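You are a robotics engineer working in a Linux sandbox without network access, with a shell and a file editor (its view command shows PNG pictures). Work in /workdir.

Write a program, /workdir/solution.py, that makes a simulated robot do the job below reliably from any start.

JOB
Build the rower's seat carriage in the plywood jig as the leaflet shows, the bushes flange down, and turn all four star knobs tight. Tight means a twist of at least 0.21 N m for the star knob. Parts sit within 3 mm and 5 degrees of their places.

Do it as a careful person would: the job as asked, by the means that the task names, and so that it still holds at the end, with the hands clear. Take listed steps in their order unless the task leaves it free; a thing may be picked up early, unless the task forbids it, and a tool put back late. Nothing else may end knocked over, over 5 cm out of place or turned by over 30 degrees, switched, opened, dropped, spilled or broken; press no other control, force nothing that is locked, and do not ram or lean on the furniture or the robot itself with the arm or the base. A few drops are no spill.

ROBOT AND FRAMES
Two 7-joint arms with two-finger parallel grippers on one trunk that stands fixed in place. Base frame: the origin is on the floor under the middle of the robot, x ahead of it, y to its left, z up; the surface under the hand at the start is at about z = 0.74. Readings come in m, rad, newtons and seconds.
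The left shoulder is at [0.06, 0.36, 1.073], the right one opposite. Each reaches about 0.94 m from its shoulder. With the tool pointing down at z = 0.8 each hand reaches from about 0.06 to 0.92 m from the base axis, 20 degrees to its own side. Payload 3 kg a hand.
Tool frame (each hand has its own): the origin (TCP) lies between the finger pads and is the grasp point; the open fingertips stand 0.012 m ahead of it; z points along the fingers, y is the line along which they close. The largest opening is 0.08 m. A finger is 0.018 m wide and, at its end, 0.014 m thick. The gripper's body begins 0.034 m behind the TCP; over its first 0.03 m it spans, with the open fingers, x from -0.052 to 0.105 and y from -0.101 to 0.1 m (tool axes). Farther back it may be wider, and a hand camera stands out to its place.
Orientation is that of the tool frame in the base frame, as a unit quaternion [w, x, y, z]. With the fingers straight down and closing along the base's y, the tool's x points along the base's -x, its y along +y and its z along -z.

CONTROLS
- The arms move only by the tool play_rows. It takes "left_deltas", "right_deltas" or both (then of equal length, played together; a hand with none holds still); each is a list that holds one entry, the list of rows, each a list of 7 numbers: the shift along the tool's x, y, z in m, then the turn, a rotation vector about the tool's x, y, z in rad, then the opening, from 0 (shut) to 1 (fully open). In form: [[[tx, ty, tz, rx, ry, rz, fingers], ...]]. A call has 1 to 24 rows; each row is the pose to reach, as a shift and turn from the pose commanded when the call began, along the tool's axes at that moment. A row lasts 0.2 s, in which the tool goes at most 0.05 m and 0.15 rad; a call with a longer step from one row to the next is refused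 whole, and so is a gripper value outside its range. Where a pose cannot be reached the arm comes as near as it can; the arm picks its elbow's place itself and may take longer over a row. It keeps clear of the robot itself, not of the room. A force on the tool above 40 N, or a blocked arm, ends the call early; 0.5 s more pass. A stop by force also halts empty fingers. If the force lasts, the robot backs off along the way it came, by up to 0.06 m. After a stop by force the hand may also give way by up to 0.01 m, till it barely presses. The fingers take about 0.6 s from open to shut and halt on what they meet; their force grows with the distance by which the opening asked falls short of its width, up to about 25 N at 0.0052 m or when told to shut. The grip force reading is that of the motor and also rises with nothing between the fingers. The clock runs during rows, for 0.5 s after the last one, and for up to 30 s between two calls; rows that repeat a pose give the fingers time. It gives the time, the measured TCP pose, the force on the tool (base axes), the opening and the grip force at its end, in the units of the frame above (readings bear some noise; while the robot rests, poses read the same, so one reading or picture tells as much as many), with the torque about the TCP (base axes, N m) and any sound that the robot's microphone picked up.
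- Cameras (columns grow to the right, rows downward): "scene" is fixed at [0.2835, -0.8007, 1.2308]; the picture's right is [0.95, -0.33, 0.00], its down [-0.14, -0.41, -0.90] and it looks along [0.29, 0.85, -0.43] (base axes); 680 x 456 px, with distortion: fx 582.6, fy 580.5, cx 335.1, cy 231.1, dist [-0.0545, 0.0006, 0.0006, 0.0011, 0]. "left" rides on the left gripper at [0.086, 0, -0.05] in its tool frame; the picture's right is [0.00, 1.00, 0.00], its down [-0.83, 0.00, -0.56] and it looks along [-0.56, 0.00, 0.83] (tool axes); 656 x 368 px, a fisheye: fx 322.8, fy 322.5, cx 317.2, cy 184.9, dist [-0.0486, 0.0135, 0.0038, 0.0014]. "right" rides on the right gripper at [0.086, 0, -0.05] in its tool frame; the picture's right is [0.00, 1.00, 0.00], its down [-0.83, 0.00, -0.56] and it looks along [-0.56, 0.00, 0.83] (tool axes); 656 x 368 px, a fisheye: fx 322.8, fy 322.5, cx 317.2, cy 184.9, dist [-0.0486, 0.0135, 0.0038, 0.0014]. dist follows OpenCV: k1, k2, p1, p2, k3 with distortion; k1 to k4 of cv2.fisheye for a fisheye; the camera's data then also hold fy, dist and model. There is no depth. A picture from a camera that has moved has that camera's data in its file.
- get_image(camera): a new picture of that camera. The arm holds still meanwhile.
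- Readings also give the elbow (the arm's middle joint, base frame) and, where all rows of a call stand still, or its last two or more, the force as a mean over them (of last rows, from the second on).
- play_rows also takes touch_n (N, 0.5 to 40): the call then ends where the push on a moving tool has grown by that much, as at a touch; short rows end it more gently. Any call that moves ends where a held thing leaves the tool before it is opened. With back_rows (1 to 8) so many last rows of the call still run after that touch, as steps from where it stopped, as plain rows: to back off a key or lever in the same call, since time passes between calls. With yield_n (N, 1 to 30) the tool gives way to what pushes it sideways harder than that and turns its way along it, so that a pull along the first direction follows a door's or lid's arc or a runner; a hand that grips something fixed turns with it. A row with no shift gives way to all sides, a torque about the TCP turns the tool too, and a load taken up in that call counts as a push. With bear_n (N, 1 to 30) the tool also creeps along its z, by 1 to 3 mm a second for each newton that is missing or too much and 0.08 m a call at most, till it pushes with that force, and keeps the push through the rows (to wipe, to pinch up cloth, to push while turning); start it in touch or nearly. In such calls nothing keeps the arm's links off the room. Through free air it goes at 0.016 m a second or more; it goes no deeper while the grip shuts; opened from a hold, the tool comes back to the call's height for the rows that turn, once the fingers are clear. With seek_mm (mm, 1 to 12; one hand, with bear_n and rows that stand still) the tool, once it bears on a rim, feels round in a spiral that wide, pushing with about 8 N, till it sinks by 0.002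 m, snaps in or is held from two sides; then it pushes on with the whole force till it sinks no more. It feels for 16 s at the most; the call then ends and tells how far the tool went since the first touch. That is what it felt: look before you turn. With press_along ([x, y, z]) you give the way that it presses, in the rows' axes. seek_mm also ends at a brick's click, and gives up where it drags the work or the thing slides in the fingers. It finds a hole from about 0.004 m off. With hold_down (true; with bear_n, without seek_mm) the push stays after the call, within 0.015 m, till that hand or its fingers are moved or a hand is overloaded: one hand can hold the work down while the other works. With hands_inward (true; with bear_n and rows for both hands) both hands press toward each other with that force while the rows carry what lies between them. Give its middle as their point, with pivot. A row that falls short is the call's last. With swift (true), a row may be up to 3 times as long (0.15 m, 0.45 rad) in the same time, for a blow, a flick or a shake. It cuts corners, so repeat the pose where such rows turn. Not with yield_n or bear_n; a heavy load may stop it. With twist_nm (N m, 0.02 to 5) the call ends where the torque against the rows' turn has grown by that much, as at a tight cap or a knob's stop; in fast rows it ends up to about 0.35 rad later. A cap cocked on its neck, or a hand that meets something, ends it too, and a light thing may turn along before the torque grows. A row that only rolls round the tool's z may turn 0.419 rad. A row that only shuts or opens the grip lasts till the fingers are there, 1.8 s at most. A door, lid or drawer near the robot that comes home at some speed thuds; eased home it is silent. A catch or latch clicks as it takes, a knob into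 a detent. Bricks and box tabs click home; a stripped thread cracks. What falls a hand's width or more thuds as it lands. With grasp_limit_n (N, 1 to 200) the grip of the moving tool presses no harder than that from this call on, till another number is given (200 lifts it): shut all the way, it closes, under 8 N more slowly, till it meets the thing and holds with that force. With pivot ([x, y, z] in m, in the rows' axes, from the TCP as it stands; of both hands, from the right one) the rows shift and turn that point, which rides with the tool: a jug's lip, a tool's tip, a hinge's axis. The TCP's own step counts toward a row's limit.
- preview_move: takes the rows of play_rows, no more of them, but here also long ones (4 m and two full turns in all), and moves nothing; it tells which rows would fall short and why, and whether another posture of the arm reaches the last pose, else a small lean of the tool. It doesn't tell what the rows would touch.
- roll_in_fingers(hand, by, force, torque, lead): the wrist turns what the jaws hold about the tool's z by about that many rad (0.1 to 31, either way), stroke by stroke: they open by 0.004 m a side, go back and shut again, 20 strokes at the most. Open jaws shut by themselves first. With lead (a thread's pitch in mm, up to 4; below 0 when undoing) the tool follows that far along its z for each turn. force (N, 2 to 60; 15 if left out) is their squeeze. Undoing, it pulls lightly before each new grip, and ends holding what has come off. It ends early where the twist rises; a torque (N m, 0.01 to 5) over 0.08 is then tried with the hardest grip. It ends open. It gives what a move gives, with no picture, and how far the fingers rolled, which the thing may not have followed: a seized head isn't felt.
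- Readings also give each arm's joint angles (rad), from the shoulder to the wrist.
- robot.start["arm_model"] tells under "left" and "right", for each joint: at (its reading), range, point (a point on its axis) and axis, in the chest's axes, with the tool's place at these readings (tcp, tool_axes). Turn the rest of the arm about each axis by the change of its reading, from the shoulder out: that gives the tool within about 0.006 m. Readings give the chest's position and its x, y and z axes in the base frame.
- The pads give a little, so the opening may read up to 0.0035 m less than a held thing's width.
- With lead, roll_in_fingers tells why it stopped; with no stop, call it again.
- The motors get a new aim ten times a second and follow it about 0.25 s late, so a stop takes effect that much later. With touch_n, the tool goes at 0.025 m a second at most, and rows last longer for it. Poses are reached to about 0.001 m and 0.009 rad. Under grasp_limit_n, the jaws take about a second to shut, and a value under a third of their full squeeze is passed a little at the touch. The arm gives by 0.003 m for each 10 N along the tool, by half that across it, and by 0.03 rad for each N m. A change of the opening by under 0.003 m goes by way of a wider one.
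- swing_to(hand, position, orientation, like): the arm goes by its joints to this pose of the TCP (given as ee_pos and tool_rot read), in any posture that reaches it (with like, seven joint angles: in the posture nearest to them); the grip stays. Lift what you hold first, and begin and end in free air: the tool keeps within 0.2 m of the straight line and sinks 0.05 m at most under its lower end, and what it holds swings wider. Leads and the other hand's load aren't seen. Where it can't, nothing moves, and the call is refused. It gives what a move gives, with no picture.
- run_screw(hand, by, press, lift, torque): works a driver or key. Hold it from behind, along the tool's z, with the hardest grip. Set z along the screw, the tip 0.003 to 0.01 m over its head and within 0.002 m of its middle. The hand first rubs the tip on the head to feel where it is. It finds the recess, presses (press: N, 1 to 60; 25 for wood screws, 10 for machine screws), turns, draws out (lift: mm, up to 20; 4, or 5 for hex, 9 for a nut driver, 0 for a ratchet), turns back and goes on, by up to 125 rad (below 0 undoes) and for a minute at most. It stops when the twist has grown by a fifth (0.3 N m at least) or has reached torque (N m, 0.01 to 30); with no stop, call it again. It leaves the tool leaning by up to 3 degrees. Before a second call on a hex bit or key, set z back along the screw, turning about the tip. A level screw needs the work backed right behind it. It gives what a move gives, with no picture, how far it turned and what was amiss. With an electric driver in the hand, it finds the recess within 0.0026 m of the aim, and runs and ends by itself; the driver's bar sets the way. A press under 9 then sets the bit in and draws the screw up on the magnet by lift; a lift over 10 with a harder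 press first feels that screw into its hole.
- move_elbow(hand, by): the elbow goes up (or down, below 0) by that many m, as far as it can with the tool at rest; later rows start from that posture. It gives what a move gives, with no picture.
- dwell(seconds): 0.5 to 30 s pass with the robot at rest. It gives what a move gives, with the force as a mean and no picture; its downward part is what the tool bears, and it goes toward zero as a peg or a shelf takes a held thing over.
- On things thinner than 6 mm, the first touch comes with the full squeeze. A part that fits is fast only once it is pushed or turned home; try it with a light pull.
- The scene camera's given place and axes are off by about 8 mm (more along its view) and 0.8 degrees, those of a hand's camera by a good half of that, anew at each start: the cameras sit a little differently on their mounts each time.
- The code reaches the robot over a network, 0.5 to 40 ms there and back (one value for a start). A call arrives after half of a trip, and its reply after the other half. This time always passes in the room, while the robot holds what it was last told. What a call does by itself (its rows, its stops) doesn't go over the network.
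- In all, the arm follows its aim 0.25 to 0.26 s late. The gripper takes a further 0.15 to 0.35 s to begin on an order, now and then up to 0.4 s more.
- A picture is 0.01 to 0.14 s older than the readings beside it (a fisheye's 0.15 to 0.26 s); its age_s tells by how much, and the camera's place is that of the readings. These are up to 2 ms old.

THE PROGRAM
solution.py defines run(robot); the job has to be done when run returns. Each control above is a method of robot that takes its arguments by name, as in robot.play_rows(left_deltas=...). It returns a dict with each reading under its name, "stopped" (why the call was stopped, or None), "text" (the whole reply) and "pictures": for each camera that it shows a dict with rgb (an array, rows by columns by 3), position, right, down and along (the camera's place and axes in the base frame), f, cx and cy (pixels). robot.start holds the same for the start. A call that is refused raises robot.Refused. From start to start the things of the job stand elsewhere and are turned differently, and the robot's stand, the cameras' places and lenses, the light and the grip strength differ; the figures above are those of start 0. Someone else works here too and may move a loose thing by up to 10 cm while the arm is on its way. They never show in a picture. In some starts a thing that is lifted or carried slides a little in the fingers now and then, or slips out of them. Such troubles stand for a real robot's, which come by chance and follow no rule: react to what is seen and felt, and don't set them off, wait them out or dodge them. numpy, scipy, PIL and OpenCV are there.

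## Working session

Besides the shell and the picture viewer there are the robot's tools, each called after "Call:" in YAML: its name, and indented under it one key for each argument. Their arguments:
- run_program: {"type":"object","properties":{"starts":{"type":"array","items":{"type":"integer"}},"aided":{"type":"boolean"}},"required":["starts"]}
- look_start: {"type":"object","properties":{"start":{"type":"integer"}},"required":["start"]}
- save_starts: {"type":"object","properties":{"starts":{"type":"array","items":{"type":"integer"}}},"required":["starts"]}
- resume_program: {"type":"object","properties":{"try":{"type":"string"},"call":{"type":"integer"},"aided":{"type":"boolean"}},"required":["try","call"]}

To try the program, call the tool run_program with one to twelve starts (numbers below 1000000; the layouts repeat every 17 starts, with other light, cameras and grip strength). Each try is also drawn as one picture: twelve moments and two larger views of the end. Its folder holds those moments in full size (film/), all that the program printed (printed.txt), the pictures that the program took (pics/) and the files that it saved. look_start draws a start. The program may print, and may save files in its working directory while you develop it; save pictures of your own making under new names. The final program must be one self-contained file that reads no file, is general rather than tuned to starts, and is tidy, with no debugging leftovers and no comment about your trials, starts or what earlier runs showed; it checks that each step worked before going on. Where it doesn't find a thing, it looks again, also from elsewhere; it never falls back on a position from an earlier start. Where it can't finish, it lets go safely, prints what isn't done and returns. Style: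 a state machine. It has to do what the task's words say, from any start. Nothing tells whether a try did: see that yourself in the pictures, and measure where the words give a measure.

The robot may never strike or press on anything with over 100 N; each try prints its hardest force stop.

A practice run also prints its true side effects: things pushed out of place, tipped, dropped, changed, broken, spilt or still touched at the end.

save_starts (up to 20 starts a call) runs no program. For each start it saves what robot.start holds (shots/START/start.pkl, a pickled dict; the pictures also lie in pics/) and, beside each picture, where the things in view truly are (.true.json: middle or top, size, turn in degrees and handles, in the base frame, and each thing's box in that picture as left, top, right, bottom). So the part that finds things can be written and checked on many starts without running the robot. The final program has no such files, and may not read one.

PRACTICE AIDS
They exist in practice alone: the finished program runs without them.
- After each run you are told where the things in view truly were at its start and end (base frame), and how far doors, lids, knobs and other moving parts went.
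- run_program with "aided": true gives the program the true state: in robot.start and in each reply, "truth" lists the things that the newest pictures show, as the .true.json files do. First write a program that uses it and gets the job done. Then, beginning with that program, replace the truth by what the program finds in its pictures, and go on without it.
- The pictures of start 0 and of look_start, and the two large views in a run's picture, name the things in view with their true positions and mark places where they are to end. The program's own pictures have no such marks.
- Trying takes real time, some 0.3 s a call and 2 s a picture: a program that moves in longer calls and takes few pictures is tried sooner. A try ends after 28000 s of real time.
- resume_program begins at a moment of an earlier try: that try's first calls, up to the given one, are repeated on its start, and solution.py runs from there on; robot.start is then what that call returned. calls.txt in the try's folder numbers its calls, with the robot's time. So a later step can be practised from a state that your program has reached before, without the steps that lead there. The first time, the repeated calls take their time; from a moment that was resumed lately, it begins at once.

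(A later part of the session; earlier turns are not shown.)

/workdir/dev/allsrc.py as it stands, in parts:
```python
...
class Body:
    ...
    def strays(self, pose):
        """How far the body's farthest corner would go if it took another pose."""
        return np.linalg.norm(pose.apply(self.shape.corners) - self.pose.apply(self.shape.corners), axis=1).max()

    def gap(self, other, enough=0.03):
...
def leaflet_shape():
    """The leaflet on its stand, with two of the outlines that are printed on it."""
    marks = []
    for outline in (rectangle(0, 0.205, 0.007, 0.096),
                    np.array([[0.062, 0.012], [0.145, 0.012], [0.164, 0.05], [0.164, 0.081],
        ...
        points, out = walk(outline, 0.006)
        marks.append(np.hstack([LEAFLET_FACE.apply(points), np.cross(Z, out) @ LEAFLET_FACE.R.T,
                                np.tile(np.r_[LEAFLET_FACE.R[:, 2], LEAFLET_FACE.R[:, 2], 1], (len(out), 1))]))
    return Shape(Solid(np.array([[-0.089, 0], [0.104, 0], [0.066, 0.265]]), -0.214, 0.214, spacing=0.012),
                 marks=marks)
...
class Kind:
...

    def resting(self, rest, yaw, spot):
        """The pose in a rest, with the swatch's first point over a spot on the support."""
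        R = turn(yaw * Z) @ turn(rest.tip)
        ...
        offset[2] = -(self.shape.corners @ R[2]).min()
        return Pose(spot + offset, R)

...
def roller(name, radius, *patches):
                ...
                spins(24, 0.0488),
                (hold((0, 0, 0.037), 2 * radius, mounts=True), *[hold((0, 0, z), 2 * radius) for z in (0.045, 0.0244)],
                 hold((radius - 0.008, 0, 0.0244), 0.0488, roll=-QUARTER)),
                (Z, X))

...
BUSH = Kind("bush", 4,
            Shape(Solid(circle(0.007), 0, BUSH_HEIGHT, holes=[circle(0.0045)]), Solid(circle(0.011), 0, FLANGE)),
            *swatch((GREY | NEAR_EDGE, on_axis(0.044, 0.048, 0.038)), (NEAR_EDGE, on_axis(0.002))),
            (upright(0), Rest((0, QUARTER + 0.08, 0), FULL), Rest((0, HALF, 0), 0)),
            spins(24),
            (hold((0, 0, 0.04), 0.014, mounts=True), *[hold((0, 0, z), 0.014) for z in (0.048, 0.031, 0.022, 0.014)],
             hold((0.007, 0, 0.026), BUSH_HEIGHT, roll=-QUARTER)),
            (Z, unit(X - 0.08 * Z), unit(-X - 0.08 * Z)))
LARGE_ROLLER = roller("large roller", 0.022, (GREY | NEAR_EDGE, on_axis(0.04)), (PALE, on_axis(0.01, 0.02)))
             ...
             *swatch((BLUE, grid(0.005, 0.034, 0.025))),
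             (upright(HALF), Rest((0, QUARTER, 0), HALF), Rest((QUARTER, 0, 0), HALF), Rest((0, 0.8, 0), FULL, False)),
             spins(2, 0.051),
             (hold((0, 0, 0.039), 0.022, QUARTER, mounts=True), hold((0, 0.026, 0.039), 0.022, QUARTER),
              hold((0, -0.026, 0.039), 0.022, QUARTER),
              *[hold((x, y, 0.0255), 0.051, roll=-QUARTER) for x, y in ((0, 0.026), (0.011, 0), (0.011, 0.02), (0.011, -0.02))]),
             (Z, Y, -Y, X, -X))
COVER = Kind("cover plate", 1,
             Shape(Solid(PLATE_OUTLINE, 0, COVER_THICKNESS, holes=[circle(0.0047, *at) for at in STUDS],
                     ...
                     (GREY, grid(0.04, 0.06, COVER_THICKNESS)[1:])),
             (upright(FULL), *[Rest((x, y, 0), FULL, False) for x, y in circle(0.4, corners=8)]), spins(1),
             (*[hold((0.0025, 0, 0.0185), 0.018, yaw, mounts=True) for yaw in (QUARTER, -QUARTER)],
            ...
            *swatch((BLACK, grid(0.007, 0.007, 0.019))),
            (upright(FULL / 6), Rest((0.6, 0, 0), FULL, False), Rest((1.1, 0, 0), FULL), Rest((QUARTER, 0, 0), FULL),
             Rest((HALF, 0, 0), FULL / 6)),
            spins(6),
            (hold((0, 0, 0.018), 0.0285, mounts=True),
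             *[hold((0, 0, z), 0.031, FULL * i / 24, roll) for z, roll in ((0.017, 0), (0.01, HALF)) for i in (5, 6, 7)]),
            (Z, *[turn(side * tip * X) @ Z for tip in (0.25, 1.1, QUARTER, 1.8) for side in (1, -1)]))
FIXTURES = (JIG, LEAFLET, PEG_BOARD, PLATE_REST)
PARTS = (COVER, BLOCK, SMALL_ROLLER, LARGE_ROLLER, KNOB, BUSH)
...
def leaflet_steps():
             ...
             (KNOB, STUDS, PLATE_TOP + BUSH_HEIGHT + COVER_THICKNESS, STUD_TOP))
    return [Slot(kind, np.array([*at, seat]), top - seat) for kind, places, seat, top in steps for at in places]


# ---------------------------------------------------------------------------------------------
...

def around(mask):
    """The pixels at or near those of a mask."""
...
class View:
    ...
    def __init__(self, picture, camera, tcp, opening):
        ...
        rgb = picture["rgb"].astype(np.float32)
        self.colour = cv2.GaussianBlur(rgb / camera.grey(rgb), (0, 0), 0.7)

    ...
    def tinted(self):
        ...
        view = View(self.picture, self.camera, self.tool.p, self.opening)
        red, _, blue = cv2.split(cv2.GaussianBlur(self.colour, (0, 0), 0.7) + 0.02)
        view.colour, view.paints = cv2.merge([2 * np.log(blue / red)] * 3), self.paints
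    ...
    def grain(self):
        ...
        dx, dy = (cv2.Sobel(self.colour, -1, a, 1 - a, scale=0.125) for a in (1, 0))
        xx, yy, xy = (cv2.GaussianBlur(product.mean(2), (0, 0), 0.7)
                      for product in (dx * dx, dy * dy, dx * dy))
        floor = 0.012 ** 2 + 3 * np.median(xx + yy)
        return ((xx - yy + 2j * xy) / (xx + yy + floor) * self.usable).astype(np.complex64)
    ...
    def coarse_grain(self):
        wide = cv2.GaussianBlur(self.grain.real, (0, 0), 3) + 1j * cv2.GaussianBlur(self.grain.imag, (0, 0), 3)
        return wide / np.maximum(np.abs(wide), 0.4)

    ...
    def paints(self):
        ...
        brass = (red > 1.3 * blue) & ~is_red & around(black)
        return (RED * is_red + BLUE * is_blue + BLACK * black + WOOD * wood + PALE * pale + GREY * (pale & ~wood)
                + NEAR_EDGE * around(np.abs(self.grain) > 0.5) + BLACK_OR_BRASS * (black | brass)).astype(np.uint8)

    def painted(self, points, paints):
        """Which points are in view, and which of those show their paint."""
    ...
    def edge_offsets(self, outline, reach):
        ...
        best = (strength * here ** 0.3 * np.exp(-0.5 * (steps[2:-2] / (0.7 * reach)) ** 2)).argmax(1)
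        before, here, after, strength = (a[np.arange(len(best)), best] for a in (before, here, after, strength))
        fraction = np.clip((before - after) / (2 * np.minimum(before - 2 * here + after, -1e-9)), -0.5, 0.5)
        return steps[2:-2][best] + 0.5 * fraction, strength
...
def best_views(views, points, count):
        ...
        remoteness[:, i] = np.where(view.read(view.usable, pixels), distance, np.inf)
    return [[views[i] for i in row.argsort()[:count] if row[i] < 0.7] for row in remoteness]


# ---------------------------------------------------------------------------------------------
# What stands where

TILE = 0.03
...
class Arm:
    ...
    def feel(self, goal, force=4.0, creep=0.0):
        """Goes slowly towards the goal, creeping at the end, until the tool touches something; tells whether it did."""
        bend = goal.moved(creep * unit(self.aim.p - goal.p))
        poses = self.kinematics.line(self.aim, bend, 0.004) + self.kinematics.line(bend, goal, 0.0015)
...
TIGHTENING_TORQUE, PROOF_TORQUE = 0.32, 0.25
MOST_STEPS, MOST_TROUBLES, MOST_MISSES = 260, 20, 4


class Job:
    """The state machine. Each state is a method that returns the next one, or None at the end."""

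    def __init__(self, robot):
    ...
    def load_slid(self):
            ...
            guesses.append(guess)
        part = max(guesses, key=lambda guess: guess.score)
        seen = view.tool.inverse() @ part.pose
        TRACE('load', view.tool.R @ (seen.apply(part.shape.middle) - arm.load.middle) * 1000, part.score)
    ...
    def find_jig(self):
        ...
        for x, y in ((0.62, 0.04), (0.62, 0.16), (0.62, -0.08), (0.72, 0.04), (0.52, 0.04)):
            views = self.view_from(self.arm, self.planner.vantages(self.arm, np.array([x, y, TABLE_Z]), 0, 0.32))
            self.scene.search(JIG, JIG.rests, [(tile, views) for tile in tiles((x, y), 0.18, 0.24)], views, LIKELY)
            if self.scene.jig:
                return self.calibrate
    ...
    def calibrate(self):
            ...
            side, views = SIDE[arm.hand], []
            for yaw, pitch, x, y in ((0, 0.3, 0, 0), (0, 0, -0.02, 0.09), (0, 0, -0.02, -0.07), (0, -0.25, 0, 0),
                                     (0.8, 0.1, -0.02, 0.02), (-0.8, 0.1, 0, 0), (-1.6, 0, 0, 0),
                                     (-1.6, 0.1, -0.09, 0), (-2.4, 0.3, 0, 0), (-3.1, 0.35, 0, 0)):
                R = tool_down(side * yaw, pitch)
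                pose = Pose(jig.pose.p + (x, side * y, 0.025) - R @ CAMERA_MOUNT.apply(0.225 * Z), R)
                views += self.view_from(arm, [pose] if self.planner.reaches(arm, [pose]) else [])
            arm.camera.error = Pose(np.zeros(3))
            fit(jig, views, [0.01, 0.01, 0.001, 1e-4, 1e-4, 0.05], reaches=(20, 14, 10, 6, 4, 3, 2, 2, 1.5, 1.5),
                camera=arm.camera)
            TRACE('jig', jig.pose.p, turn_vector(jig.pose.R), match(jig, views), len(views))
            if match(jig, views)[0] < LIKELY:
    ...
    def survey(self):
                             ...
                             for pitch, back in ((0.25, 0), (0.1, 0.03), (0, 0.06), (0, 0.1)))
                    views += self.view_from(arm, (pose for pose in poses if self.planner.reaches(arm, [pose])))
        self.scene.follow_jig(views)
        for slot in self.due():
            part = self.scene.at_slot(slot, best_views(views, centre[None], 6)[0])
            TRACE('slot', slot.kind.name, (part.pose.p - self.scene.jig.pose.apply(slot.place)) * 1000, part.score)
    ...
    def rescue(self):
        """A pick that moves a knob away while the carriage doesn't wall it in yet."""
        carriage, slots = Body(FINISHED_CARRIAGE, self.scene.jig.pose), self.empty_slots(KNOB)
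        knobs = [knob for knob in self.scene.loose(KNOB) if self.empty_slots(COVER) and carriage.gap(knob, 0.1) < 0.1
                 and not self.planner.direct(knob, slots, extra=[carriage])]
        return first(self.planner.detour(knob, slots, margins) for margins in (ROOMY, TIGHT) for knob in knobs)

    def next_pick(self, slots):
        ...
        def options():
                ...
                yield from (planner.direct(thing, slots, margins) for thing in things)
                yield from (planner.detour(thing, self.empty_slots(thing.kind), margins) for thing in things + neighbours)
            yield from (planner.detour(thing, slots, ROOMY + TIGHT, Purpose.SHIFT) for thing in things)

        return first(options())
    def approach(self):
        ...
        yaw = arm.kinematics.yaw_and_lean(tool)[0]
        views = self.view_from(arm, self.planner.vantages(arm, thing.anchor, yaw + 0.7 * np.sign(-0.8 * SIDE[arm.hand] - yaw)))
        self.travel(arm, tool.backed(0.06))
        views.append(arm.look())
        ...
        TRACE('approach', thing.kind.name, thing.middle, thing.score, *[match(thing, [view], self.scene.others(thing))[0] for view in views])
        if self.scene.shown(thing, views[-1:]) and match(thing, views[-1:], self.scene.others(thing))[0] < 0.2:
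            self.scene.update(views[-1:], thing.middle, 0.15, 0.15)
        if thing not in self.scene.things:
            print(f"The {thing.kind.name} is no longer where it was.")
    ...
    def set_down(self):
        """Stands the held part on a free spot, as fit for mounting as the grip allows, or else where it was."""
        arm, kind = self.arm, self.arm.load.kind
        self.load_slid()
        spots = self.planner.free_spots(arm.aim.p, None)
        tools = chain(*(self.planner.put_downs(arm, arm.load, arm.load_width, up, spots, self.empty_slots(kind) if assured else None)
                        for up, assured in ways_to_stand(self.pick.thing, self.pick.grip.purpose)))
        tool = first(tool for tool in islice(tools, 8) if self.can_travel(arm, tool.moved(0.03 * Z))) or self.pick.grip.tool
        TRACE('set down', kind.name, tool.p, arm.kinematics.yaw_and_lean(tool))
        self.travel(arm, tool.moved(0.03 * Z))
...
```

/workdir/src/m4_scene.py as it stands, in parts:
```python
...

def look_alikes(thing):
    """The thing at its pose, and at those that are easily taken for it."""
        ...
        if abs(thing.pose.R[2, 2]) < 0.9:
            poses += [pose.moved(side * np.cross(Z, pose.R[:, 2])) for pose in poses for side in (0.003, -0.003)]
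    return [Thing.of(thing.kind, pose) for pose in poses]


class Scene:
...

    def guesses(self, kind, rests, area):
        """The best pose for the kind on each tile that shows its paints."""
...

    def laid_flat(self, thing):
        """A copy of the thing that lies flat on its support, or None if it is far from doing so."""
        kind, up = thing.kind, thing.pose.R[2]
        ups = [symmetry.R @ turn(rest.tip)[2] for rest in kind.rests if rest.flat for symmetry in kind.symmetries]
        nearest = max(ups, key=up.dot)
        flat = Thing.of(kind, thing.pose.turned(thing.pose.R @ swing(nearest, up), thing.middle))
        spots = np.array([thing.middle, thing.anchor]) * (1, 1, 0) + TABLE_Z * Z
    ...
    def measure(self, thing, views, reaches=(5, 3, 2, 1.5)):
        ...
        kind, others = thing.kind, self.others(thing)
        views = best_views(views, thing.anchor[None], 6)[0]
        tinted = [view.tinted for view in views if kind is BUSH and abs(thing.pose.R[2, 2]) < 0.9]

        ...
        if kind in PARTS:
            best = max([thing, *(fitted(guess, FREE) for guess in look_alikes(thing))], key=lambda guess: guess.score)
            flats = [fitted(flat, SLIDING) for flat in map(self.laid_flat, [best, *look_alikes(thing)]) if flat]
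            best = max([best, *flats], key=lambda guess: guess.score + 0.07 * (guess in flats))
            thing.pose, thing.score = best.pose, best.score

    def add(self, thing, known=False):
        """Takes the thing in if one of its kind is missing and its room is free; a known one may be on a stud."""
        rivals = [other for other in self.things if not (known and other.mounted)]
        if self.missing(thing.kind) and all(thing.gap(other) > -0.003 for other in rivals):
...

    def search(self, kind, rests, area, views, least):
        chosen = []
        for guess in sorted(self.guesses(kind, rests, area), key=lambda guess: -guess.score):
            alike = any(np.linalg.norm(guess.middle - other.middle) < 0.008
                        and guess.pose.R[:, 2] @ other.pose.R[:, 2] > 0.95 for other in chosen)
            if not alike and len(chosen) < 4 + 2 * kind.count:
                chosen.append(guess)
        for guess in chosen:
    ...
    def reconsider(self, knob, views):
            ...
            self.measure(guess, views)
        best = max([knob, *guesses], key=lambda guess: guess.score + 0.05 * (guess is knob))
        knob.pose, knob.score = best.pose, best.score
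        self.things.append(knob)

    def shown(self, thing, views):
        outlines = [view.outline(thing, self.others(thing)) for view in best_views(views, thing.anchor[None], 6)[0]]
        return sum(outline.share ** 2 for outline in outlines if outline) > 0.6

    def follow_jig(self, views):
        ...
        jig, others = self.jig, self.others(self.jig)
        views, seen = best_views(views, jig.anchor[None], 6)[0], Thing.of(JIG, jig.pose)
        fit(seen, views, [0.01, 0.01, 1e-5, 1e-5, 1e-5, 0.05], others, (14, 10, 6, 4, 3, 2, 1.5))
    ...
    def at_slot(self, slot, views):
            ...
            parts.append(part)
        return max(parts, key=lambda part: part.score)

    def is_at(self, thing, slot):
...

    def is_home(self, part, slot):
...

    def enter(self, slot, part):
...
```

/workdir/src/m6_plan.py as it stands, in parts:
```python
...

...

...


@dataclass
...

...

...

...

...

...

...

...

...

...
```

```bash
cd /workdir/dev; cp -r ../src src_v5; python3 - <<'EOF'
from ed import sub
sub('m1','''        return np.linalg.norm(pose.apply(self.shape.corners) - self.pose.apply(self.shape.corners), axis=1).max()
''','''        corners = self.shape.corners
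        return np.linalg.norm(pose.apply(corners) - self.pose.apply(corners), axis=1).max()
''')
# things
sub('m2','''        marks.append(np.hstack([LEAFLET_FACE.apply(points), np.cross(Z, out) @ LEAFLET_FACE.R.T,
                                np.tile(np.r_[LEAFLET_FACE.R[:, 2], LEAFLET_FACE.R[:, 2], 1], (len(out), 1))]))
''','''        marks.append(np.hstack([LEAFLET_FACE.apply(points), np.cross(Z, out) @ LEAFLET_FACE.R.T,
                                np.tile(np.r_[normal, normal, 1], (len(out), 1))]))
''')
sub('m2','''    marks = []
''','''    marks, normal = [], LEAFLET_FACE.R[:, 2]
''')
sub('m2','''                (hold((0, 0, 0.037), 2 * radius, mounts=True), *[hold((0, 0, z), 2 * radius) for z in (0.045, 0.0244)],
''','''                (hold((0, 0, 0.037), 2 * radius, mounts=True),
                 *[hold((0, 0, z), 2 * radius) for z in (0.045, 0.0244)],
''')
sub('m2','''            Shape(Solid(circle(0.007), 0, BUSH_HEIGHT, holes=[circle(0.0045)]), Solid(circle(0.011), 0, FLANGE)),
''','''            Shape(Solid(circle(0.007), 0, BUSH_HEIGHT, holes=[circle(0.0045)]),
                  Solid(circle(0.011), 0, FLANGE)),
''')
sub('m2','''            (hold((0, 0, 0.04), 0.014, mounts=True), *[hold((0, 0, z), 0.014) for z in (0.048, 0.031, 0.022, 0.014)],
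''','''            (hold((0, 0, 0.04), 0.014, mounts=True),
             *[hold((0, 0, z), 0.014) for z in (0.048, 0.031, 0.022, 0.014)],
''')
sub('m2','''             (upright(HALF), Rest((0, QUARTER, 0), HALF), Rest((QUARTER, 0, 0), HALF), Rest((0, 0.8, 0), FULL, False)),
''','''             (upright(HALF), Rest((0, QUARTER, 0), HALF), Rest((QUARTER, 0, 0), HALF),
              Rest((0, 0.8, 0), FULL, flat=False)),
''')
sub('m2','''              *[hold((x, y, 0.0255), 0.051, roll=-QUARTER) for x, y in ((0, 0.026), (0.011, 0), (0.011, 0.02), (0.011, -0.02))]),
''','''              *[hold((x, y, 0.0255), 0.051, roll=-QUARTER)
                for x, y in ((0, 0.026), (0.011, 0), (0.011, 0.02), (0.011, -0.02))]),
''')
sub('m2','''Rest((x, y, 0), FULL, False)''','''Rest((x, y, 0), FULL, flat=False)''')
sub('m2','''            (upright(FULL / 6), Rest((0.6, 0, 0), FULL, False), Rest((1.1, 0, 0), FULL), Rest((QUARTER, 0, 0), FULL),
             Rest((HALF, 0, 0), FULL / 6)),
''','''            (upright(FULL / 6), Rest((0.6, 0, 0), FULL, flat=False), Rest((1.1, 0, 0), FULL),
             Rest((QUARTER, 0, 0), FULL), Rest((HALF, 0, 0), FULL / 6)),
''')
sub('m2','''             *[hold((0, 0, z), 0.031, FULL * i / 24, roll) for z, roll in ((0.017, 0), (0.01, HALF)) for i in (5, 6, 7)]),
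''','''             *[hold((0, 0, z), 0.031, FULL * i / 24, roll)
               for z, roll in ((0.017, 0), (0.01, HALF)) for i in (5, 6, 7)]),
''')
sub('m2','''    return [Slot(kind, np.array([*at, seat]), top - seat) for kind, places, seat, top in steps for at in places]
''','''    return [Slot(kind, np.array([*at, seat]), top - seat)
            for kind, places, seat, top in steps for at in places]
''')
# vision
sub('m3','''        wide = cv2.GaussianBlur(self.grain.real, (0, 0), 3) + 1j * cv2.GaussianBlur(self.grain.imag, (0, 0), 3)
''','''        wide = blurred(self.grain.real, 3) + 1j * blurred(self.grain.imag, 3)
''')
sub('m3','''def around(mask):''','''def blurred(image, sigma=0.7):
    return cv2.GaussianBlur(image, (0, 0), sigma)


def around(mask):''')
sub('m3','''cv2.GaussianBlur(rgb / camera.grey(rgb), (0, 0), 0.7)''','''blurred(rgb / camera.grey(rgb))''')
sub('m3','''cv2.GaussianBlur(self.colour, (0, 0), 0.7)''','''blurred(self.colour)''')
sub('m3','''        xx, yy, xy = (cv2.GaussianBlur(product.mean(2), (0, 0), 0.7)
                      for product in (dx * dx, dy * dy, dx * dy))
''','''        xx, yy, xy = (blurred(moment.mean(2)) for moment in (dx * dx, dy * dy, dx * dy))
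''')
sub('m3','''        return (RED * is_red + BLUE * is_blue + BLACK * black + WOOD * wood + PALE * pale + GREY * (pale & ~wood)
                + NEAR_EDGE * around(np.abs(self.grain) > 0.5) + BLACK_OR_BRASS * (black | brass)).astype(np.uint8)
''','''        return (RED * is_red + BLUE * is_blue + BLACK * black + WOOD * wood + PALE * pale
                + GREY * (pale & ~wood) + NEAR_EDGE * around(np.abs(self.grain) > 0.5)
                + BLACK_OR_BRASS * (black | brass)).astype(np.uint8)
''')
sub('m3','''        before, here, after, strength = (a[np.arange(len(best)), best] for a in (before, here, after, strength))
''','''        before, here, after, strength = (values[np.arange(len(best)), best]
                                         for values in (before, here, after, strength))
''')
sub('m3','''    return [[views[i] for i in row.argsort()[:count] if row[i] < 0.7] for row in remoteness]
''','''    return [[views[i] for i in row.argsort()[:count] if row[i] < 0.7] for row in remoteness]


def views_of(point, views):
    return best_views(views, point[None], 6)[0]
''')
# scene
sub('m4','''            poses += [pose.moved(side * np.cross(Z, pose.R[:, 2])) for pose in poses for side in (0.003, -0.003)]
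''','''            poses += [pose.moved(side * np.cross(Z, pose.R[:, 2]))
                      for pose in poses for side in (0.003, -0.003)]
''')
s=open('../src/m4_scene.py').read()
a=s.index('    def guesses(self'); b=s.index('    def laid_flat')
s=s[:a]+'''    def propped(self, kind, tile):
        """Whether a thing of the kind would find something to lean on near the tile."""
        return any(prop.distance(tile[None])[0] < kind.shape.radius + TILE for prop in self.things)

    def likely_spots(self, model, tile, views):
        """The spots on a tile at which a model's first point would be free and show its paint."""
        steps = np.linspace(-TILE / 2, TILE / 2, 6 if model.kind.large else 15, endpoint=False)
        spots = self.footings(model.kind, tile + [[x, y, 0] for x, y in product(steps, repeat=2)])
        spots = spots[paint_share(views, spots[:, None] + model.anchor, model.paints[:1]) >= 0.5]
        for other in self.things:
            if len(spots) and np.linalg.norm(other.middle - tile) < other.shape.radius + TILE:
                spots = spots[other.distance(spots + model.anchor + 0.003 * Z) > 0.002]
        return spots

    def guesses(self, kind, rests, area):
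        """For each rest, the best pose of the kind on each tile that shows its paints."""
        spacing = (0.008 if kind.large else 0.005) / kind.shape.radius
        for rest in rests:
            yaws = np.linspace(0, rest.period, int(rest.period / spacing) + 1, endpoint=False)
            models = [Thing.of(kind, kind.resting(rest, yaw)) for yaw in yaws]
            for tile, views in area:
                if rest.flat or self.propped(kind, tile):
                    found = list(placed(models, tile, self.likely_spots(models[0], tile, views), views))
                    if found:
                        yield best(found)

'''+s[b:]
open('../src/m4_scene.py','w').write(s)
sub('m4','''def look_alikes(thing):''','''def best(things):
    return max(things, key=lambda thing: thing.score)


def placed(models, tile, spots, views):
    """Each of the models on the spot where it matches best, if it matches any of the tile's spots."""
    if not len(spots):
        return
    kind = models[0].kind
    swatches = np.array([model.pose.apply(kind.swatch) for model in models])
    shares = paint_share(views, spots[:, None] + swatches[:, None], models[0].paints)
    for model, share in zip(models, shares):
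        guess, shifts = Thing.of(kind, model.pose.moved(tile)), spots[share >= 0.75] - tile
        if len(shifts):
            shifts = shifts[match(guess, views[:2], (), shifts, kind.large) > FAINT]
        if len(shifts):
            scores = match(guess, views, (), shifts, kind.large)
            guess.pose, guess.score = guess.pose.moved(shifts[scores.argmax()]), scores.max()
            yield guess


def look_alikes(thing):''')
sub('m2','''    def resting(self, rest, yaw, spot):
        """The pose in a rest, with the swatch's first point over a spot on the support."""''','''    def resting(self, rest, yaw):
        """The pose in a rest on the plane z = 0, with the swatch's first point over the origin."""''')
sub('m2','''        return Pose(spot + offset, R)''','''        return Pose(offset, R)''')
sub('m4','''        ups = [symmetry.R @ turn(rest.tip)[2] for rest in kind.rests if rest.flat for symmetry in kind.symmetries]
''','''        ups = [symmetry.R @ turn(rest.tip)[2]
               for rest in kind.rests if rest.flat for symmetry in kind.symmetries]
''')
sub('m4','''        views = best_views(views, thing.anchor[None], 6)[0]
        tinted''','''        views = views_of(thing.anchor, views)
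        tinted''')
sub('m4','''            best = max([thing, *(fitted(guess, FREE) for guess in look_alikes(thing))], key=lambda guess: guess.score)
            flats = [fitted(flat, SLIDING) for flat in map(self.laid_flat, [best, *look_alikes(thing)]) if flat]
            best = max([best, *flats], key=lambda guess: guess.score + 0.07 * (guess in flats))
            thing.pose, thing.score = best.pose, best.score
''','''            free = best([thing, *(fitted(guess, FREE) for guess in look_alikes(thing))])
            flats = map(self.laid_flat, [free, *look_alikes(thing)])
            flats = [fitted(flat, SLIDING) for flat in flats if flat]
            chosen = max([free, *flats], key=lambda guess: guess.score + 0.07 * (guess in flats))
            thing.pose, thing.score = chosen.pose, chosen.score
''')
sub('m4','''        """Takes the thing in if one of its kind is missing and its room is free; a known one may be on a stud."""
''','''        """Takes the thing in if it is missing and its room is free; a known one may be on a stud."""
''')
sub('m4','''    def search(self, kind, rests, area, views, least):
''','''    def search(self, kind, rests, area, views, least):
        """Measures the best guesses in an area, and takes in those that score over the least."""
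''')
sub('m4','''        best = max([knob, *guesses], key=lambda guess: guess.score + 0.05 * (guess is knob))
        knob.pose, knob.score = best.pose, best.score
''','''        chosen = max([knob, *guesses], key=lambda guess: guess.score + 0.05 * (guess is knob))
        knob.pose, knob.score = chosen.pose, chosen.score
''')
sub('m4','''        outlines = [view.outline(thing, self.others(thing)) for view in best_views(views, thing.anchor[None], 6)[0]]
''','''        """Whether the views would show enough of the thing to tell that it is there."""
        outlines = [view.outline(thing, self.others(thing)) for view in views_of(thing.anchor, views)]
''')
sub('m4','''best_views(views, jig.anchor[None], 6)[0], Thing''','''views_of(jig.anchor, views), Thing''')
sub('m4','''        return max(parts, key=lambda part: part.score)

    def is_at(self, thing, slot):
        return thing.kind is slot.kind and np.linalg.norm((self.jig.pose.local(thing.pose.p) - slot.place)[:2]) < 0.005

    def is_home(self, part, slot):
        return -0.006 < self.jig.pose.local(part.pose.p)[2] - slot.place[2] < 0.003

    def enter(self, slot, part):
        """Notes what was seen at a slot. A part that isn't down stays loose, unless it is a knob on its thread."""
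''','''        return best(parts)

    def offset(self, thing, slot):
        return self.jig.pose.local(thing.pose.p) - slot.place

    def is_at(self, thing, slot):
        return thing.kind is slot.kind and np.linalg.norm(self.offset(thing, slot)[:2]) < 0.005

    def is_home(self, part, slot):
        return -0.006 < self.offset(part, slot)[2] < 0.003

    def enter(self, slot, part):
        """Notes what was seen at a slot. A part that isn't down stays loose, but for a knob on its thread."""
''')
# arm
sub('m5','''        """Goes slowly towards the goal, creeping at the end, until the tool touches something; tells whether it did."""
''','''        """Goes slowly towards the goal, creeping at the end; tells whether a touch stopped it."""
''')
# planner
sub('m6','''OTHER_ARM = {hand: Shape(box(-0.1, 0.46, -0.27 * side, -0.5 * side, 1.03, 1.5)) for hand, side in SIDE.items()}
''','''OTHER_ARM = {hand: Shape(box(-0.1, 0.46, -0.27 * side, -0.5 * side, 1.03, 1.5))
             for hand, side in SIDE.items()}
''')
sub('m6','''        failed = any(other is arm and np.linalg.norm((pose.p - goal.p)[:2]) < 0.015 and np.trace(pose.R.T @ goal.R) > 2.9
                     for other, goal in self.failures for pose in poses)
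''','''        failed = any(np.linalg.norm((pose.p - goal.p)[:2]) < 0.015 and np.trace(pose.R.T @ goal.R) > 2.9
                     for other, goal in self.failures if other is arm for pose in poses)
''')
s=open('../src/m6_plan.py').read()
a=s.index('    def route(self'); b=s.index('    def vantages')
s=s[:a]+'''    def route(self, arm, goal):
        """Waypoints that rise, cross at the lowest safe height and come down at the goal, or None."""
        start, line = arm.aim, arm.kinematics.line
        straightened = [tool_down(arm.kinematics.yaw_and_lean(pose)[0]) for pose in (start, goal)]
        for (margin, floor), by_way_of, rise in product(CLEARANCES, BYWAYS, CROSSING_HEIGHTS):
            stops = [pose.moved(max(0, TABLE_Z + rise - pose.p[2]) * Z) for pose in (start, goal)]
            if by_way_of:
                via = np.array([by_way_of[0], by_way_of[1] * SIDE[arm.hand], TABLE_Z + max(rise, 0.18)])
                stops[1:1] = [Pose(via, R) for R in (start.R, *straightened, goal.R)]
            legs = list(zip([start, *stops], [*stops, goal]))
            moves = [(a, b) for a, b in legs if np.linalg.norm(a.p - b.p) + np.abs(a.R - b.R).max() > 1e-5]
            if (all(self.free(arm, line(*leg, 0.015), margin, floor) for leg in legs[1:-1])
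                    and self.free(arm, line(*legs[-1], 0.015), margin / 3, 0.001)
                    and self.passes(arm, [pose for move in moves for pose in line(*move)], arm.angles)):
                return [end for _, end in moves]
        return None

'''+s[b:]
a=s.index('    def picks(self'); b=s.index('    def direct(')
s=s[:a]+'''    def picks(self, thing, grips, margins=ROOMY, arms=None, extra=()):
        """The picks that the arms can make of some grips, the roomiest first."""
        arms = arms or sorted(self.arms, key=lambda arm: np.linalg.norm(arm.park.p - thing.middle))
        for margin, arm in product(margins, arms):
            obstacles = [*self.obstacles(arm, thing), *extra]
            for grip in grips:
                pick, tool = Pick(arm, thing, grip, margin), grip.tool
                hands = (hand_at(tool.backed(back), pick.opening) for back in (0, 0.025, 0.05))
                if (arm.kinematics.within_length(tool)
                        and all(clear(hand, obstacles, margin) for hand in hands)
                        and clear(hand_at(tool, pick.opening), [thing], 0.002)
                        and self.reaches(arm, [tool, tool.backed(0.06), tool.moved(0.06 * Z)])):
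                    yield pick

    def again(self, pick):
        """The same pick on the thing as it is now known, or None if it has become much tighter."""
        def change(grip):
            step = grip.tool.inverse() @ pick.grip.tool
            return np.linalg.norm(step.p) + 0.1 * np.linalg.norm(turn_vector(step.R))

        margins = (*ROOMY, *TIGHT, -0.003)
        margins = margins[:margins.index(pick.margin) + 2]
        grips = sorted(grips_on(pick.thing, pick.grip.purpose), key=change)[:3]
        return first(first(self.picks(pick.thing, [grip], margins, [pick.arm]))
                     for grip in grips if change(grip) < 0.03)

    def mounting(self, arm, load, width, slots, favourite=None, without=None):
        """A slot and the tool's pose with the load seated in it, or None."""
        def rank(slot):
            return slot is not favourite, -SIDE[arm.hand] * slot.place[1] - slot.place[0]

        obstacles = self.obstacles(arm, without)
        strays = [thing for thing in self.scene.others(without) if thing.kind in PARTS and not thing.mounted]
        for margin, slot in product(ROOMY[1:], sorted(slots, key=rank)):
            place = self.scene.jig.pose @ Pose(slot.place)
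            if not clear(Thing.of(load.kind, place), strays, 0.001):
                continue
            seats = [place @ symmetry @ load.pose.inverse() for symmetry in load.kind.symmetries]
            for seat in sorted(seats, key=arm.strain):
                if (seat.R[2, 2] < -0.97 and self.reaches(arm, [seat, seat.moved(0.09 * Z)])
                        and clear(hand_at(seat, width + 0.01), obstacles, margin)):
                    return slot, seat
        return None

'''+s[b:]
open('../src/m6_plan.py','w').write(s)
sub('m6','''ROOMY, TIGHT = (0.012, 0.005, 0.002), (0.0, -0.002)
''','''ROOMY, TIGHT = (0.012, 0.005, 0.002), (0.0, -0.002)  # margins of the hand at a pick
CLEARANCES = ((0.014, 0.058), (0.003, 0.003))  # on the way: from things, and over the table
BYWAYS = (None, (0.55, 0.2), (0.48, 0.3))  # where the hand may turn: ahead, and to its own side
CROSSING_HEIGHTS = (0, 0.09, 0.12, 0.15, 0.18, 0.22, 0.27)
''')
sub('m6','''WALLS = Shape(''','''# The walls and the bench beside the table in the jig's frame, and the parked arm in the base's.
WALLS = Shape(''')
sub('m6','''        return min(room) > min(0.005, room[0] - 0.002) \\
            and self.free(arm, [arm.kinematics.forward(angles)[0] for angles in postures], 0.015, 0.05)
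''','''        poses = [arm.kinematics.forward(angles)[0] for angles in postures]
        return min(room) > min(0.005, room[0] - 0.002) and self.free(arm, poses, 0.015, 0.05)
''')
sub('m6','''        spots = np.array([[x, y, TABLE_Z] for x, y in product(np.arange(0.42, 0.76, 0.04), np.arange(-0.4, 0.41, 0.04))])
''','''        spots = np.array(list(product(np.arange(0.42, 0.76, 0.04), np.arange(-0.4, 0.41, 0.04), [TABLE_Z])))
''')
sub('m6','''        chosen = []
        for spot in spots[cost.argsort()]:
            if all(np.linalg.norm(spot - other) > 0.06 for other in [near * (1, 1, 0) + TABLE_Z * Z, *chosen]):
                chosen.append(spot)
        return chosen[:16]
''','''        here, chosen = near * (1, 1, 0) + TABLE_Z * Z, []
        for spot in spots[cost.argsort()]:
            if all(np.linalg.norm(spot - other) > 0.06 for other in [here, *chosen]):
                chosen.append(spot)
        return chosen[:16]
''')
s=open('../src/m6_plan.py').read()
a=s.index('    def put_downs(self')
s=s[:a]+'''    def put_downs(self, arm, load, width, up, spots, slots=None, without=None):
        """Tool poses that stand the load on a spot. With slots, it must then be handy for them."""
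        stand = standing(load, width, up)
        if stand is None:
            return
        obstacles, tool_at_origin = self.obstacles(arm, without), stand @ load.pose.inverse()

        def possible(tool):
            hands = (hand_at(tool.backed(back), width + 0.014) for back in (0, 0.05))
            return (clear(carried(load, tool), obstacles, 0.02)
                    and all(clear(hand, obstacles, 0.012) for hand in hands)
                    and self.reaches(arm, [tool, tool.backed(0.05), tool.moved(0.1 * Z)]))

        for spot in spots:
            tools = [Pose(spot, turn(FULL * i / 16 * Z)) @ tool_at_origin for i in range(16)]
            tools = filter(possible, sorted(tools, key=arm.strain))
            for tool in islice(tools, 1 if load.kind in ROUND and up is Z else 3):
                if slots is None or self.handy(carried(load, tool), slots):
                    yield tool

    def detour(self, thing, slots, margins, purpose=Purpose.STAND):
        """A pick after which the thing can be put down in a better way or place, or None."""
        spots, grips = self.free_spots(thing.middle, thing), grips_on(thing, purpose)
        for up, assured in ways_to_stand(thing, purpose):
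            suitable = [grip for grip in grips if standing(grip.load, grip.width, up)]
            for pick in islice(one_of_each_fashion(self.picks(thing, suitable, margins)), 8):
                if any(self.put_downs(pick.arm, pick.grip.load, pick.grip.width, up, spots,
                                      slots if assured else None, thing)):
                    return pick
        return None
'''
open('../src/m6_plan.py','w').write(s)
# job
sub('m7','''            views = self.view_from(self.arm, self.planner.vantages(self.arm, np.array([x, y, TABLE_Z]), 0, 0.32))
            self.scene.search(JIG, JIG.rests, [(tile, views) for tile in tiles((x, y), 0.18, 0.24)], views, LIKELY)
''','''            centre = np.array([x, y, TABLE_Z])
            views = self.view_from(self.arm, self.planner.vantages(self.arm, centre, 0, 0.32))
            self.scene.search(JIG, JIG.rests, in_sight(tiles(centre, 0.18, 0.24), views), views, LIKELY)
''')
sub('m7','''            for yaw, pitch, x, y in ((0, 0.3, 0, 0), (0, 0, -0.02, 0.09), (0, 0, -0.02, -0.07), (0, -0.25, 0, 0),
                                     (0.8, 0.1, -0.02, 0.02), (-0.8, 0.1, 0, 0), (-1.6, 0, 0, 0),
                                     (-1.6, 0.1, -0.09, 0), (-2.4, 0.3, 0, 0), (-3.1, 0.35, 0, 0)):
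''','''            for yaw, pitch, x, y in CALIBRATION_VIEWS:
''')
sub('m7','''MOST_STEPS, MOST_TROUBLES, MOST_MISSES = 260, 20, 4
''','''MOST_STEPS, MOST_TROUBLES, MOST_MISSES = 260, 20, 4
# The left tool's yaw and pitch, and the place looked at from the jig's middle; mirrored for the right.
CALIBRATION_VIEWS = ((0, 0.3, 0, 0), (0, 0, -0.02, 0.09), (0, 0, -0.02, -0.07), (0, -0.25, 0, 0),
                     (0.8, 0.1, -0.02, 0.02), (-0.8, 0.1, 0, 0), (-1.6, 0, 0, 0), (-1.6, 0.1, -0.09, 0),
                     (-2.4, 0.3, 0, 0), (-3.1, 0.35, 0, 0))
''')
sub('m7','''            fit(jig, views, [0.01, 0.01, 0.001, 1e-4, 1e-4, 0.05], reaches=(20, 14, 10, 6, 4, 3, 2, 2, 1.5, 1.5),
                camera=arm.camera)
''','''            fit(jig, views, [0.01, 0.01, 0.001, 1e-4, 1e-4, 0.05], camera=arm.camera,
                reaches=(20, 14, 10, 6, 4, 3, 2, 2, 1.5, 1.5))
''')
sub('m7','''                    views += self.view_from(arm, (pose for pose in poses if self.planner.reaches(arm, [pose])))
''','''                    views += self.view_from(arm, self.planner.in_reach(arm, poses))
''')
sub('m7','''self.view_from(arm, [pose] if self.planner.reaches(arm, [pose]) else [])''','''self.view_from(arm, self.planner.in_reach(arm, [pose]))''')
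sub('m6','''    def route(self, arm, goal):''','''    def in_reach(self, arm, poses):
        return (pose for pose in poses if self.reaches(arm, [pose]))

    def route(self, arm, goal):''')
sub('m7','''best_views(views, centre[None], 6)[0])''','''views_of(centre, views))''')
sub('m7','''        carriage, slots = Body(FINISHED_CARRIAGE, self.scene.jig.pose), self.empty_slots(KNOB)
        knobs = [knob for knob in self.scene.loose(KNOB) if self.empty_slots(COVER) and carriage.gap(knob, 0.1) < 0.1
                 and not self.planner.direct(knob, slots, extra=[carriage])]
        return first(self.planner.detour(knob, slots, margins) for margins in (ROOMY, TIGHT) for knob in knobs)
''','''        if not self.empty_slots(COVER):
            return None
        planner, slots = self.planner, self.empty_slots(KNOB)
        carriage = Body(FINISHED_CARRIAGE, self.scene.jig.pose)
        knobs = [knob for knob in self.scene.loose(KNOB)
                 if carriage.gap(knob, 0.1) < 0.1 and not planner.direct(knob, slots, extra=[carriage])]
        return first(planner.detour(knob, slots, margins) for margins in (ROOMY, TIGHT) for knob in knobs)
''')
sub('m7','''                yield from (planner.detour(thing, self.empty_slots(thing.kind), margins) for thing in things + neighbours)
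''','''                yield from (planner.detour(thing, self.empty_slots(thing.kind), margins)
                            for thing in things + neighbours)
''')
sub('m7','''        views = self.view_from(arm, self.planner.vantages(arm, thing.anchor, yaw + 0.7 * np.sign(-0.8 * SIDE[arm.hand] - yaw)))
''','''        aside = yaw + 0.7 * np.sign(-0.8 * SIDE[arm.hand] - yaw)
        views = self.view_from(arm, self.planner.vantages(arm, thing.anchor, aside))
''')
sub('m7','''        if self.scene.shown(thing, views[-1:]) and match(thing, views[-1:], self.scene.others(thing))[0] < 0.2:
            self.scene.update(views[-1:], thing.middle, 0.15, 0.15)
''','''        newest = views[-1:]
        if self.scene.shown(thing, newest) and match(thing, newest, self.scene.others(thing))[0] < 0.2:
            self.scene.update(newest, thing.middle, 0.15, 0.15)
''')
sub('m7','''        part = max(guesses, key=lambda guess: guess.score)
''','''        part = best(guesses)
''')
sub('m7','''        """Stands the held part on a free spot, as fit for mounting as the grip allows, or else where it was."""
        arm, kind = self.arm, self.arm.load.kind
        self.load_slid()
        spots = self.planner.free_spots(arm.aim.p, None)
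        tools = chain(*(self.planner.put_downs(arm, arm.load, arm.load_width, up, spots, self.empty_slots(kind) if assured else None)
                        for up, assured in ways_to_stand(self.pick.thing, self.pick.grip.purpose)))
        tool = first(tool for tool in islice(tools, 8) if self.can_travel(arm, tool.moved(0.03 * Z))) or self.pick.grip.tool
        TRACE('set down', kind.name, tool.p''','''        """Stands the held part on a free spot, as fit for mounting as the grip allows, else where it was."""
        arm, pick = self.arm, self.pick
        self.load_slid()
        spots, slots = self.planner.free_spots(arm.aim.p, None), self.empty_slots(arm.load.kind)
        tools = chain.from_iterable(
            self.planner.put_downs(arm, arm.load, arm.load_width, up, spots, slots if assured else None)
            for up, assured in ways_to_stand(pick.thing, pick.grip.purpose))
        tools = (tool for tool in islice(tools, 8) if self.can_travel(arm, tool.moved(0.03 * Z)))
        tool = next(tools, pick.grip.tool)
        TRACE('set down', arm.load.kind.name, tool.p''')
EOF
cd ..; grep -n -v TRACE src/m*.py | awk -F: '{s=$0; sub(/^[^:]*:[^:]*:/,"",s); if(length(s)>110) print substr($1,5,2) ":" $2 ":" s}'; grep -n "best\b" src/m*.py | cut -c1-140; grep -n "resting(" dev/*.py | grep -v allsrc | cut -c1-100
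cd dev; (python3 t5.py 0 2 5 7 > /tmp/a.txt 2>&1 &  python3 t5.py 8 12 15 16 > /tmp/b.txt 2>&1; wait); cut -c1-420 /tmp/a.txt /tmp/b.txt
```

```text
m2:203:             (upright(FULL), *[Rest((x, y, 0), FULL, flat=False) for x, y in circle(0.4, corners=8)]), spins(1),
src/m2_things.py:89:    point up when it is put down, the best first.
src/m3_vision.py:157:        best = (strength * here ** 0.3 * np.exp(-0.5 * (steps[2:-2] / (0.7 * reach)) ** 2)).argmax(1)
src/m3_vision.py:158:        before, here, after, strength = (values[np.arange(len(best)), best]
src/m3_vision.py:161:        return steps[2:-2][best] + 0.5 * fraction, strength
src/m4_scene.py:15:    """The tiles that show, each with its best views."""
src/m4_scene.py:19:def best(things):
src/m4_scene.py:24:    """Each of the models on the spot where it matches best, if it matches any of the tile's spots."""
src/m4_scene.py:112:        """For each rest, the best pose of the kind on each tile that shows its paints."""
src/m4_scene.py:121:                        yield best(found)
src/m4_scene.py:149:            free = best([thing, *(fitted(guess, FREE) for guess in look_alikes(thing))])
src/m4_scene.py:162:        """Measures the best guesses in an area, and takes in those that score over the least."""
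src/m4_scene.py:207:        """Tries a knob in all its rests, since it looks much alike in them, and keeps the best fit."""
src/m4_scene.py:234:        """What best fits the views as a part on the slot's stud or dowels, at any height."""
src/m4_scene.py:245:        return best(parts)
src/m5_arm.py:121:        """A measure of how far a tool pose is turned from the one that suits this arm best."""
src/m6_plan.py:119:    """Directions to point up, the best first, each with whether the next step must be assured."""
src/m7_job.py:114:        part = best(guesses)
dev/solution_013.py:350:    def resting(self, rest, yaw, spot):
dev/solution_013.py:778:            poses = [kind.resting(rest, yaw, np.zeros(3))
dev/t13.py:13:        th=Thing.of(kind,kind.resting(rest,rng.uniform(0,FULL),spot))
dev/t18.py:17:            spot=np.array([rng.uniform(0.42,0.85),rng.uniform(-0.35,0.45),TABLE_Z]); t
dev/util.py:50:    c=np.array(t['centre']); P=k.resting(k.rests[0],yaw,c*[1,1,0]+[0,0,t['foot_top_z'
0 7s views9+9 buL buL buL buL laR laR smR smR seL coR stL5 stL stL [star knob left m12 [0.89 0.38] tilt 15->15 at [ 0.46 -0.  ] up 1.0 1s] stR views9+9
2 7s views9+9 [rescue star knob right m12 [ 0.79 -0.01] tilt 7->7 at [0.46 0.04] up 1.0 1s] buL buL buL buL laR laR smR smR seL [cover plate right m12 [ 0.89 -0.34] tilt 12->15 at [ 0.46 -0.12] up 1.0 1s] coR stL stL5 stL5 stL views9+9
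5 9s views9+9 [rescue star knob left m2 [0.66 0.25] tilt 3->45 at [0.42 0.24] up 1.0 1s] buL buL buL [bush left m5 [0.71 0.24] tilt 3->3 at [ 0.7  -0.12] up -0.1 2s] [bush right m2 [ 0.7  -0.12] tilt 12->83 at [ 0.46 -0.24] up 1.0 1s] buR laR laL smL smR seL coR stL stL5 stL stL views9+9
7 7s views9+9 [rescue star knob right m12 [ 0.58 -0.04] tilt 8->8 at [ 0.5  -0.08] up 1.0 1s] [rescue star knob left m12 [0.85 0.02] tilt 22->23 at [ 0.42 -0.2 ] up 1.0 1s] buL buL buL [bush left m12 [0.65 0.4 ] tilt 12->83 at [0.42 0.16] up 1.0 1s] buR laR laR smR smR seR coR stR stR stL [star knob left m5 [0.94 0.35] tilt 38->38 at [ 0.5 -0. ] up 1.0 1s] stR views9+9
8 7s views9+9 [rescue star knob right m12 [ 0.82 -0.06] tilt 7->8 at [0.5  0.04] up 1.0 1s] buL buL buL buL* laL laR smR smR seL coR stL stL stL [star knob left m12 [0.91 0.5 ] tilt 30->30 at [ 0.5 -0. ] up 1.0 1s] stR views9+9
12 8s views9+9 [rescue star knob left m5 [0.73 0.16] tilt 7->8 at [0.42 0.04] up 1.0 2s] buL buL buL buL laR laR smR smR seL [cover plate right m12 [ 0.76 -0.26] tilt 3->8 at [ 0.58 -0.16] up 1.0 0s] coR stL stL5 stL stR5 views9+9
15 5s views9+9 buL buL buL buL laR laR smR smR seL5 coR stL5 stL stL [star knob left m12 [0.91 0.27] tilt 23->22 at [ 0.42 -0.  ] up 1.0 1s] stR views9+9
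16 9s views9+9 buL buL [bush left m12 [0.66 0.41] tilt 2->3 at [ 0.5 -0. ] up -0.1 1s] [bush right m5 [ 0.5 -0. ] tilt 12->83 at [ 0.42 -0.2 ] up 1.0 1s] buR [bush left m12 [0.89 0.21] tilt 15->15 at [ 0.5 -0. ] up 1.0 1s] buR laR laL* smR smR seL coR* stR stL stL stL views9+9
```

```bash
cd /workdir/dev; python3 - <<'EOF'
from ed import sub
sub('m2','''for x, y in circle(0.4, corners=8)]), spins(1),
''','''for x, y in circle(0.4, corners=8)]),
             spins(1),
''')
sub('m3','''        best = (strength * here''','''        peak = (strength * here''')
sub('m3','''np.arange(len(best)), best]''','''np.arange(len(peak)), peak]''')
sub('m3','''steps[2:-2][best] +''','''steps[2:-2][peak] +''')
EOF
sed -i 's/kind.resting(rest,rng.uniform(0,FULL),spot)/kind.resting(rest,rng.uniform(0,FULL)).moved(spot)/' t13.py t18.py; grep -n "resting" t13.py t18.py | cut -c1-260; ls -la ../runs/*/log.pkl | awk '$5>8e6{print $5,$9}' | head
cat > t21.py <<'EOF'
import os; os.environ["OMP_NUM_THREADS"]="1"
import glob,pickle,time,numpy as np
def ns(d):
    g={'TRACE':lambda *a:None,'__name__':'__main__'}; exec(''.join(open(f).read()+'\n\n' for f in sorted(glob.glob(d+'/m*.py'))),g); return g
for n in (0,5):
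    st=pickle.load(open(f'/workdir/shots/{n}/start.pkl','rb'))
    for d in ('/workdir/dev/src_v5','/workdir/src'):
        g=ns(d); vs=[g['View'](st['pictures'][h],g['Camera'](),np.array(st[h+'_ee_pos']),0.08) for h in ('left','right')]
        sc=g['Scene'](); t=time.time()
        sc.search(g['JIG'],g['JIG'].rests,g['in_sight'](g['tiles']((0.62,0.04),0.18,0.24),vs[:1]),vs[:1],0.15)
        if sc.jig: sc.jig.mounted=True; sc.update(vs[:1],np.array([0.6,0.3,0.74]),0.2,0.2)
        print(n,f'{time.time()-t:.0f}s',[(t.kind.name[:6],*t.middle[:2].round(4).tolist(),round(float(t.score),3)) for t in sc.things])
EOF
python3 t21.py
```

```text
t13.py:13:        th=Thing.of(kind,kind.resting(rest,rng.uniform(0,FULL)).moved(spot))
t18.py:17:            spot=np.array([rng.uniform(0.42,0.85),rng.uniform(-0.35,0.45),TABLE_Z]); th=Thing.of(kind,kind.resting(rest,rng.uniform(0,FULL)).moved(spot))
11634342 ../runs/002_start0/log.pkl
17396824 ../runs/003_start0/log.pkl
28279175 ../runs/004_start0/log.pkl
26103864 ../runs/005_start0/log.pkl
10151704 ../runs/007_start0/log.pkl
29089018 ../runs/008_start1/log.pkl
29088341 ../runs/008_start2/log.pkl
29089587 ../runs/008_start5/log.pkl
28361094 ../runs/008_start7/log.pkl
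29088312 ../runs/009_start0/log.pkl
0 33s [('jig', 0.6581, 0.0569, 0.648), ('peg bo', 0.7204, 0.347, 0.574), ('star k', 0.6725, 0.226, 0.757), ('bush', 0.6238, 0.323, 0.653), ('cover ', 0.6565, 0.084, 0.352), ('large ', 0.6301, 0.1499, 0.474), ('large ', 0.6765, 0.1785, 0.363), ('star k', 0.5122, 0.3387, 0.366), ('bush', 0.5724, 0.1007, 0.372), ('bush', 0.7007, 0.083, 0.371), ('star k', 0.5734, 0.1346, 0.608), ('star k', 0.6419, 0.3366, 0.455)]
0 36s [('jig', 0.6581, 0.0569, 0.648), ('peg bo', 0.7204, 0.347, 0.574), ('star k', 0.6725, 0.226, 0.757), ('bush', 0.6238, 0.323, 0.653), ('cover ', 0.6565, 0.084, 0.352), ('large ', 0.6301, 0.1499, 0.474), ('large ', 0.6765, 0.1785, 0.363), ('star k', 0.5122, 0.3387, 0.366), ('bush', 0.5724, 0.1007, 0.372), ('bush', 0.7007, 0.083, 0.371), ('star k', 0.5734, 0.1346, 0.608), ('star k', 0.6419, 0.3366, 0.455)]
5 18s [('jig', 0.6028, 0.1012, 0.71), ('peg bo', 0.6643, 0.397, 0.697), ('cover ', 0.6003, 0.1033, 0.55), ('seat b', 0.528, 0.3513, 0.782), ('large ', 0.4103, 0.1046, 0.582), ('star k', 0.6402, 0.3315, 0.806), ('star k', 0.78, 0.3762, 0.764), ('star k', 0.5242, 0.442, 0.745), ('bush', 0.7382, 0.148, 0.788), ('bush', 0.777, 0.2155, 0.719), ('large ', 0.6313, 0.2079, 0.426), ('bush', 0.7059, 0.2442, 0.575), ('bush', 0.6808, 0.246, 0.467), ('star k', 0.6538, 0.2579, 0.577)]
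5 20s [('jig', 0.6028, 0.1012, 0.71), ('peg bo', 0.6643, 0.397, 0.697), ('cover ', 0.6003, 0.1033, 0.55), ('seat b', 0.528, 0.3513, 0.782), ('large ', 0.4103, 0.1046, 0.582), ('star k', 0.6402, 0.3315, 0.806), ('star k', 0.78, 0.3762, 0.764), ('star k', 0.5242, 0.442, 0.745), ('bush', 0.7382, 0.148, 0.788), ('bush', 0.777, 0.2155, 0.719), ('large ', 0.6313, 0.2079, 0.426), ('bush', 0.7059, 0.2442, 0.575), ('bush', 0.6808, 0.246, 0.467), ('star k', 0.6538, 0.2579, 0.577)]
```

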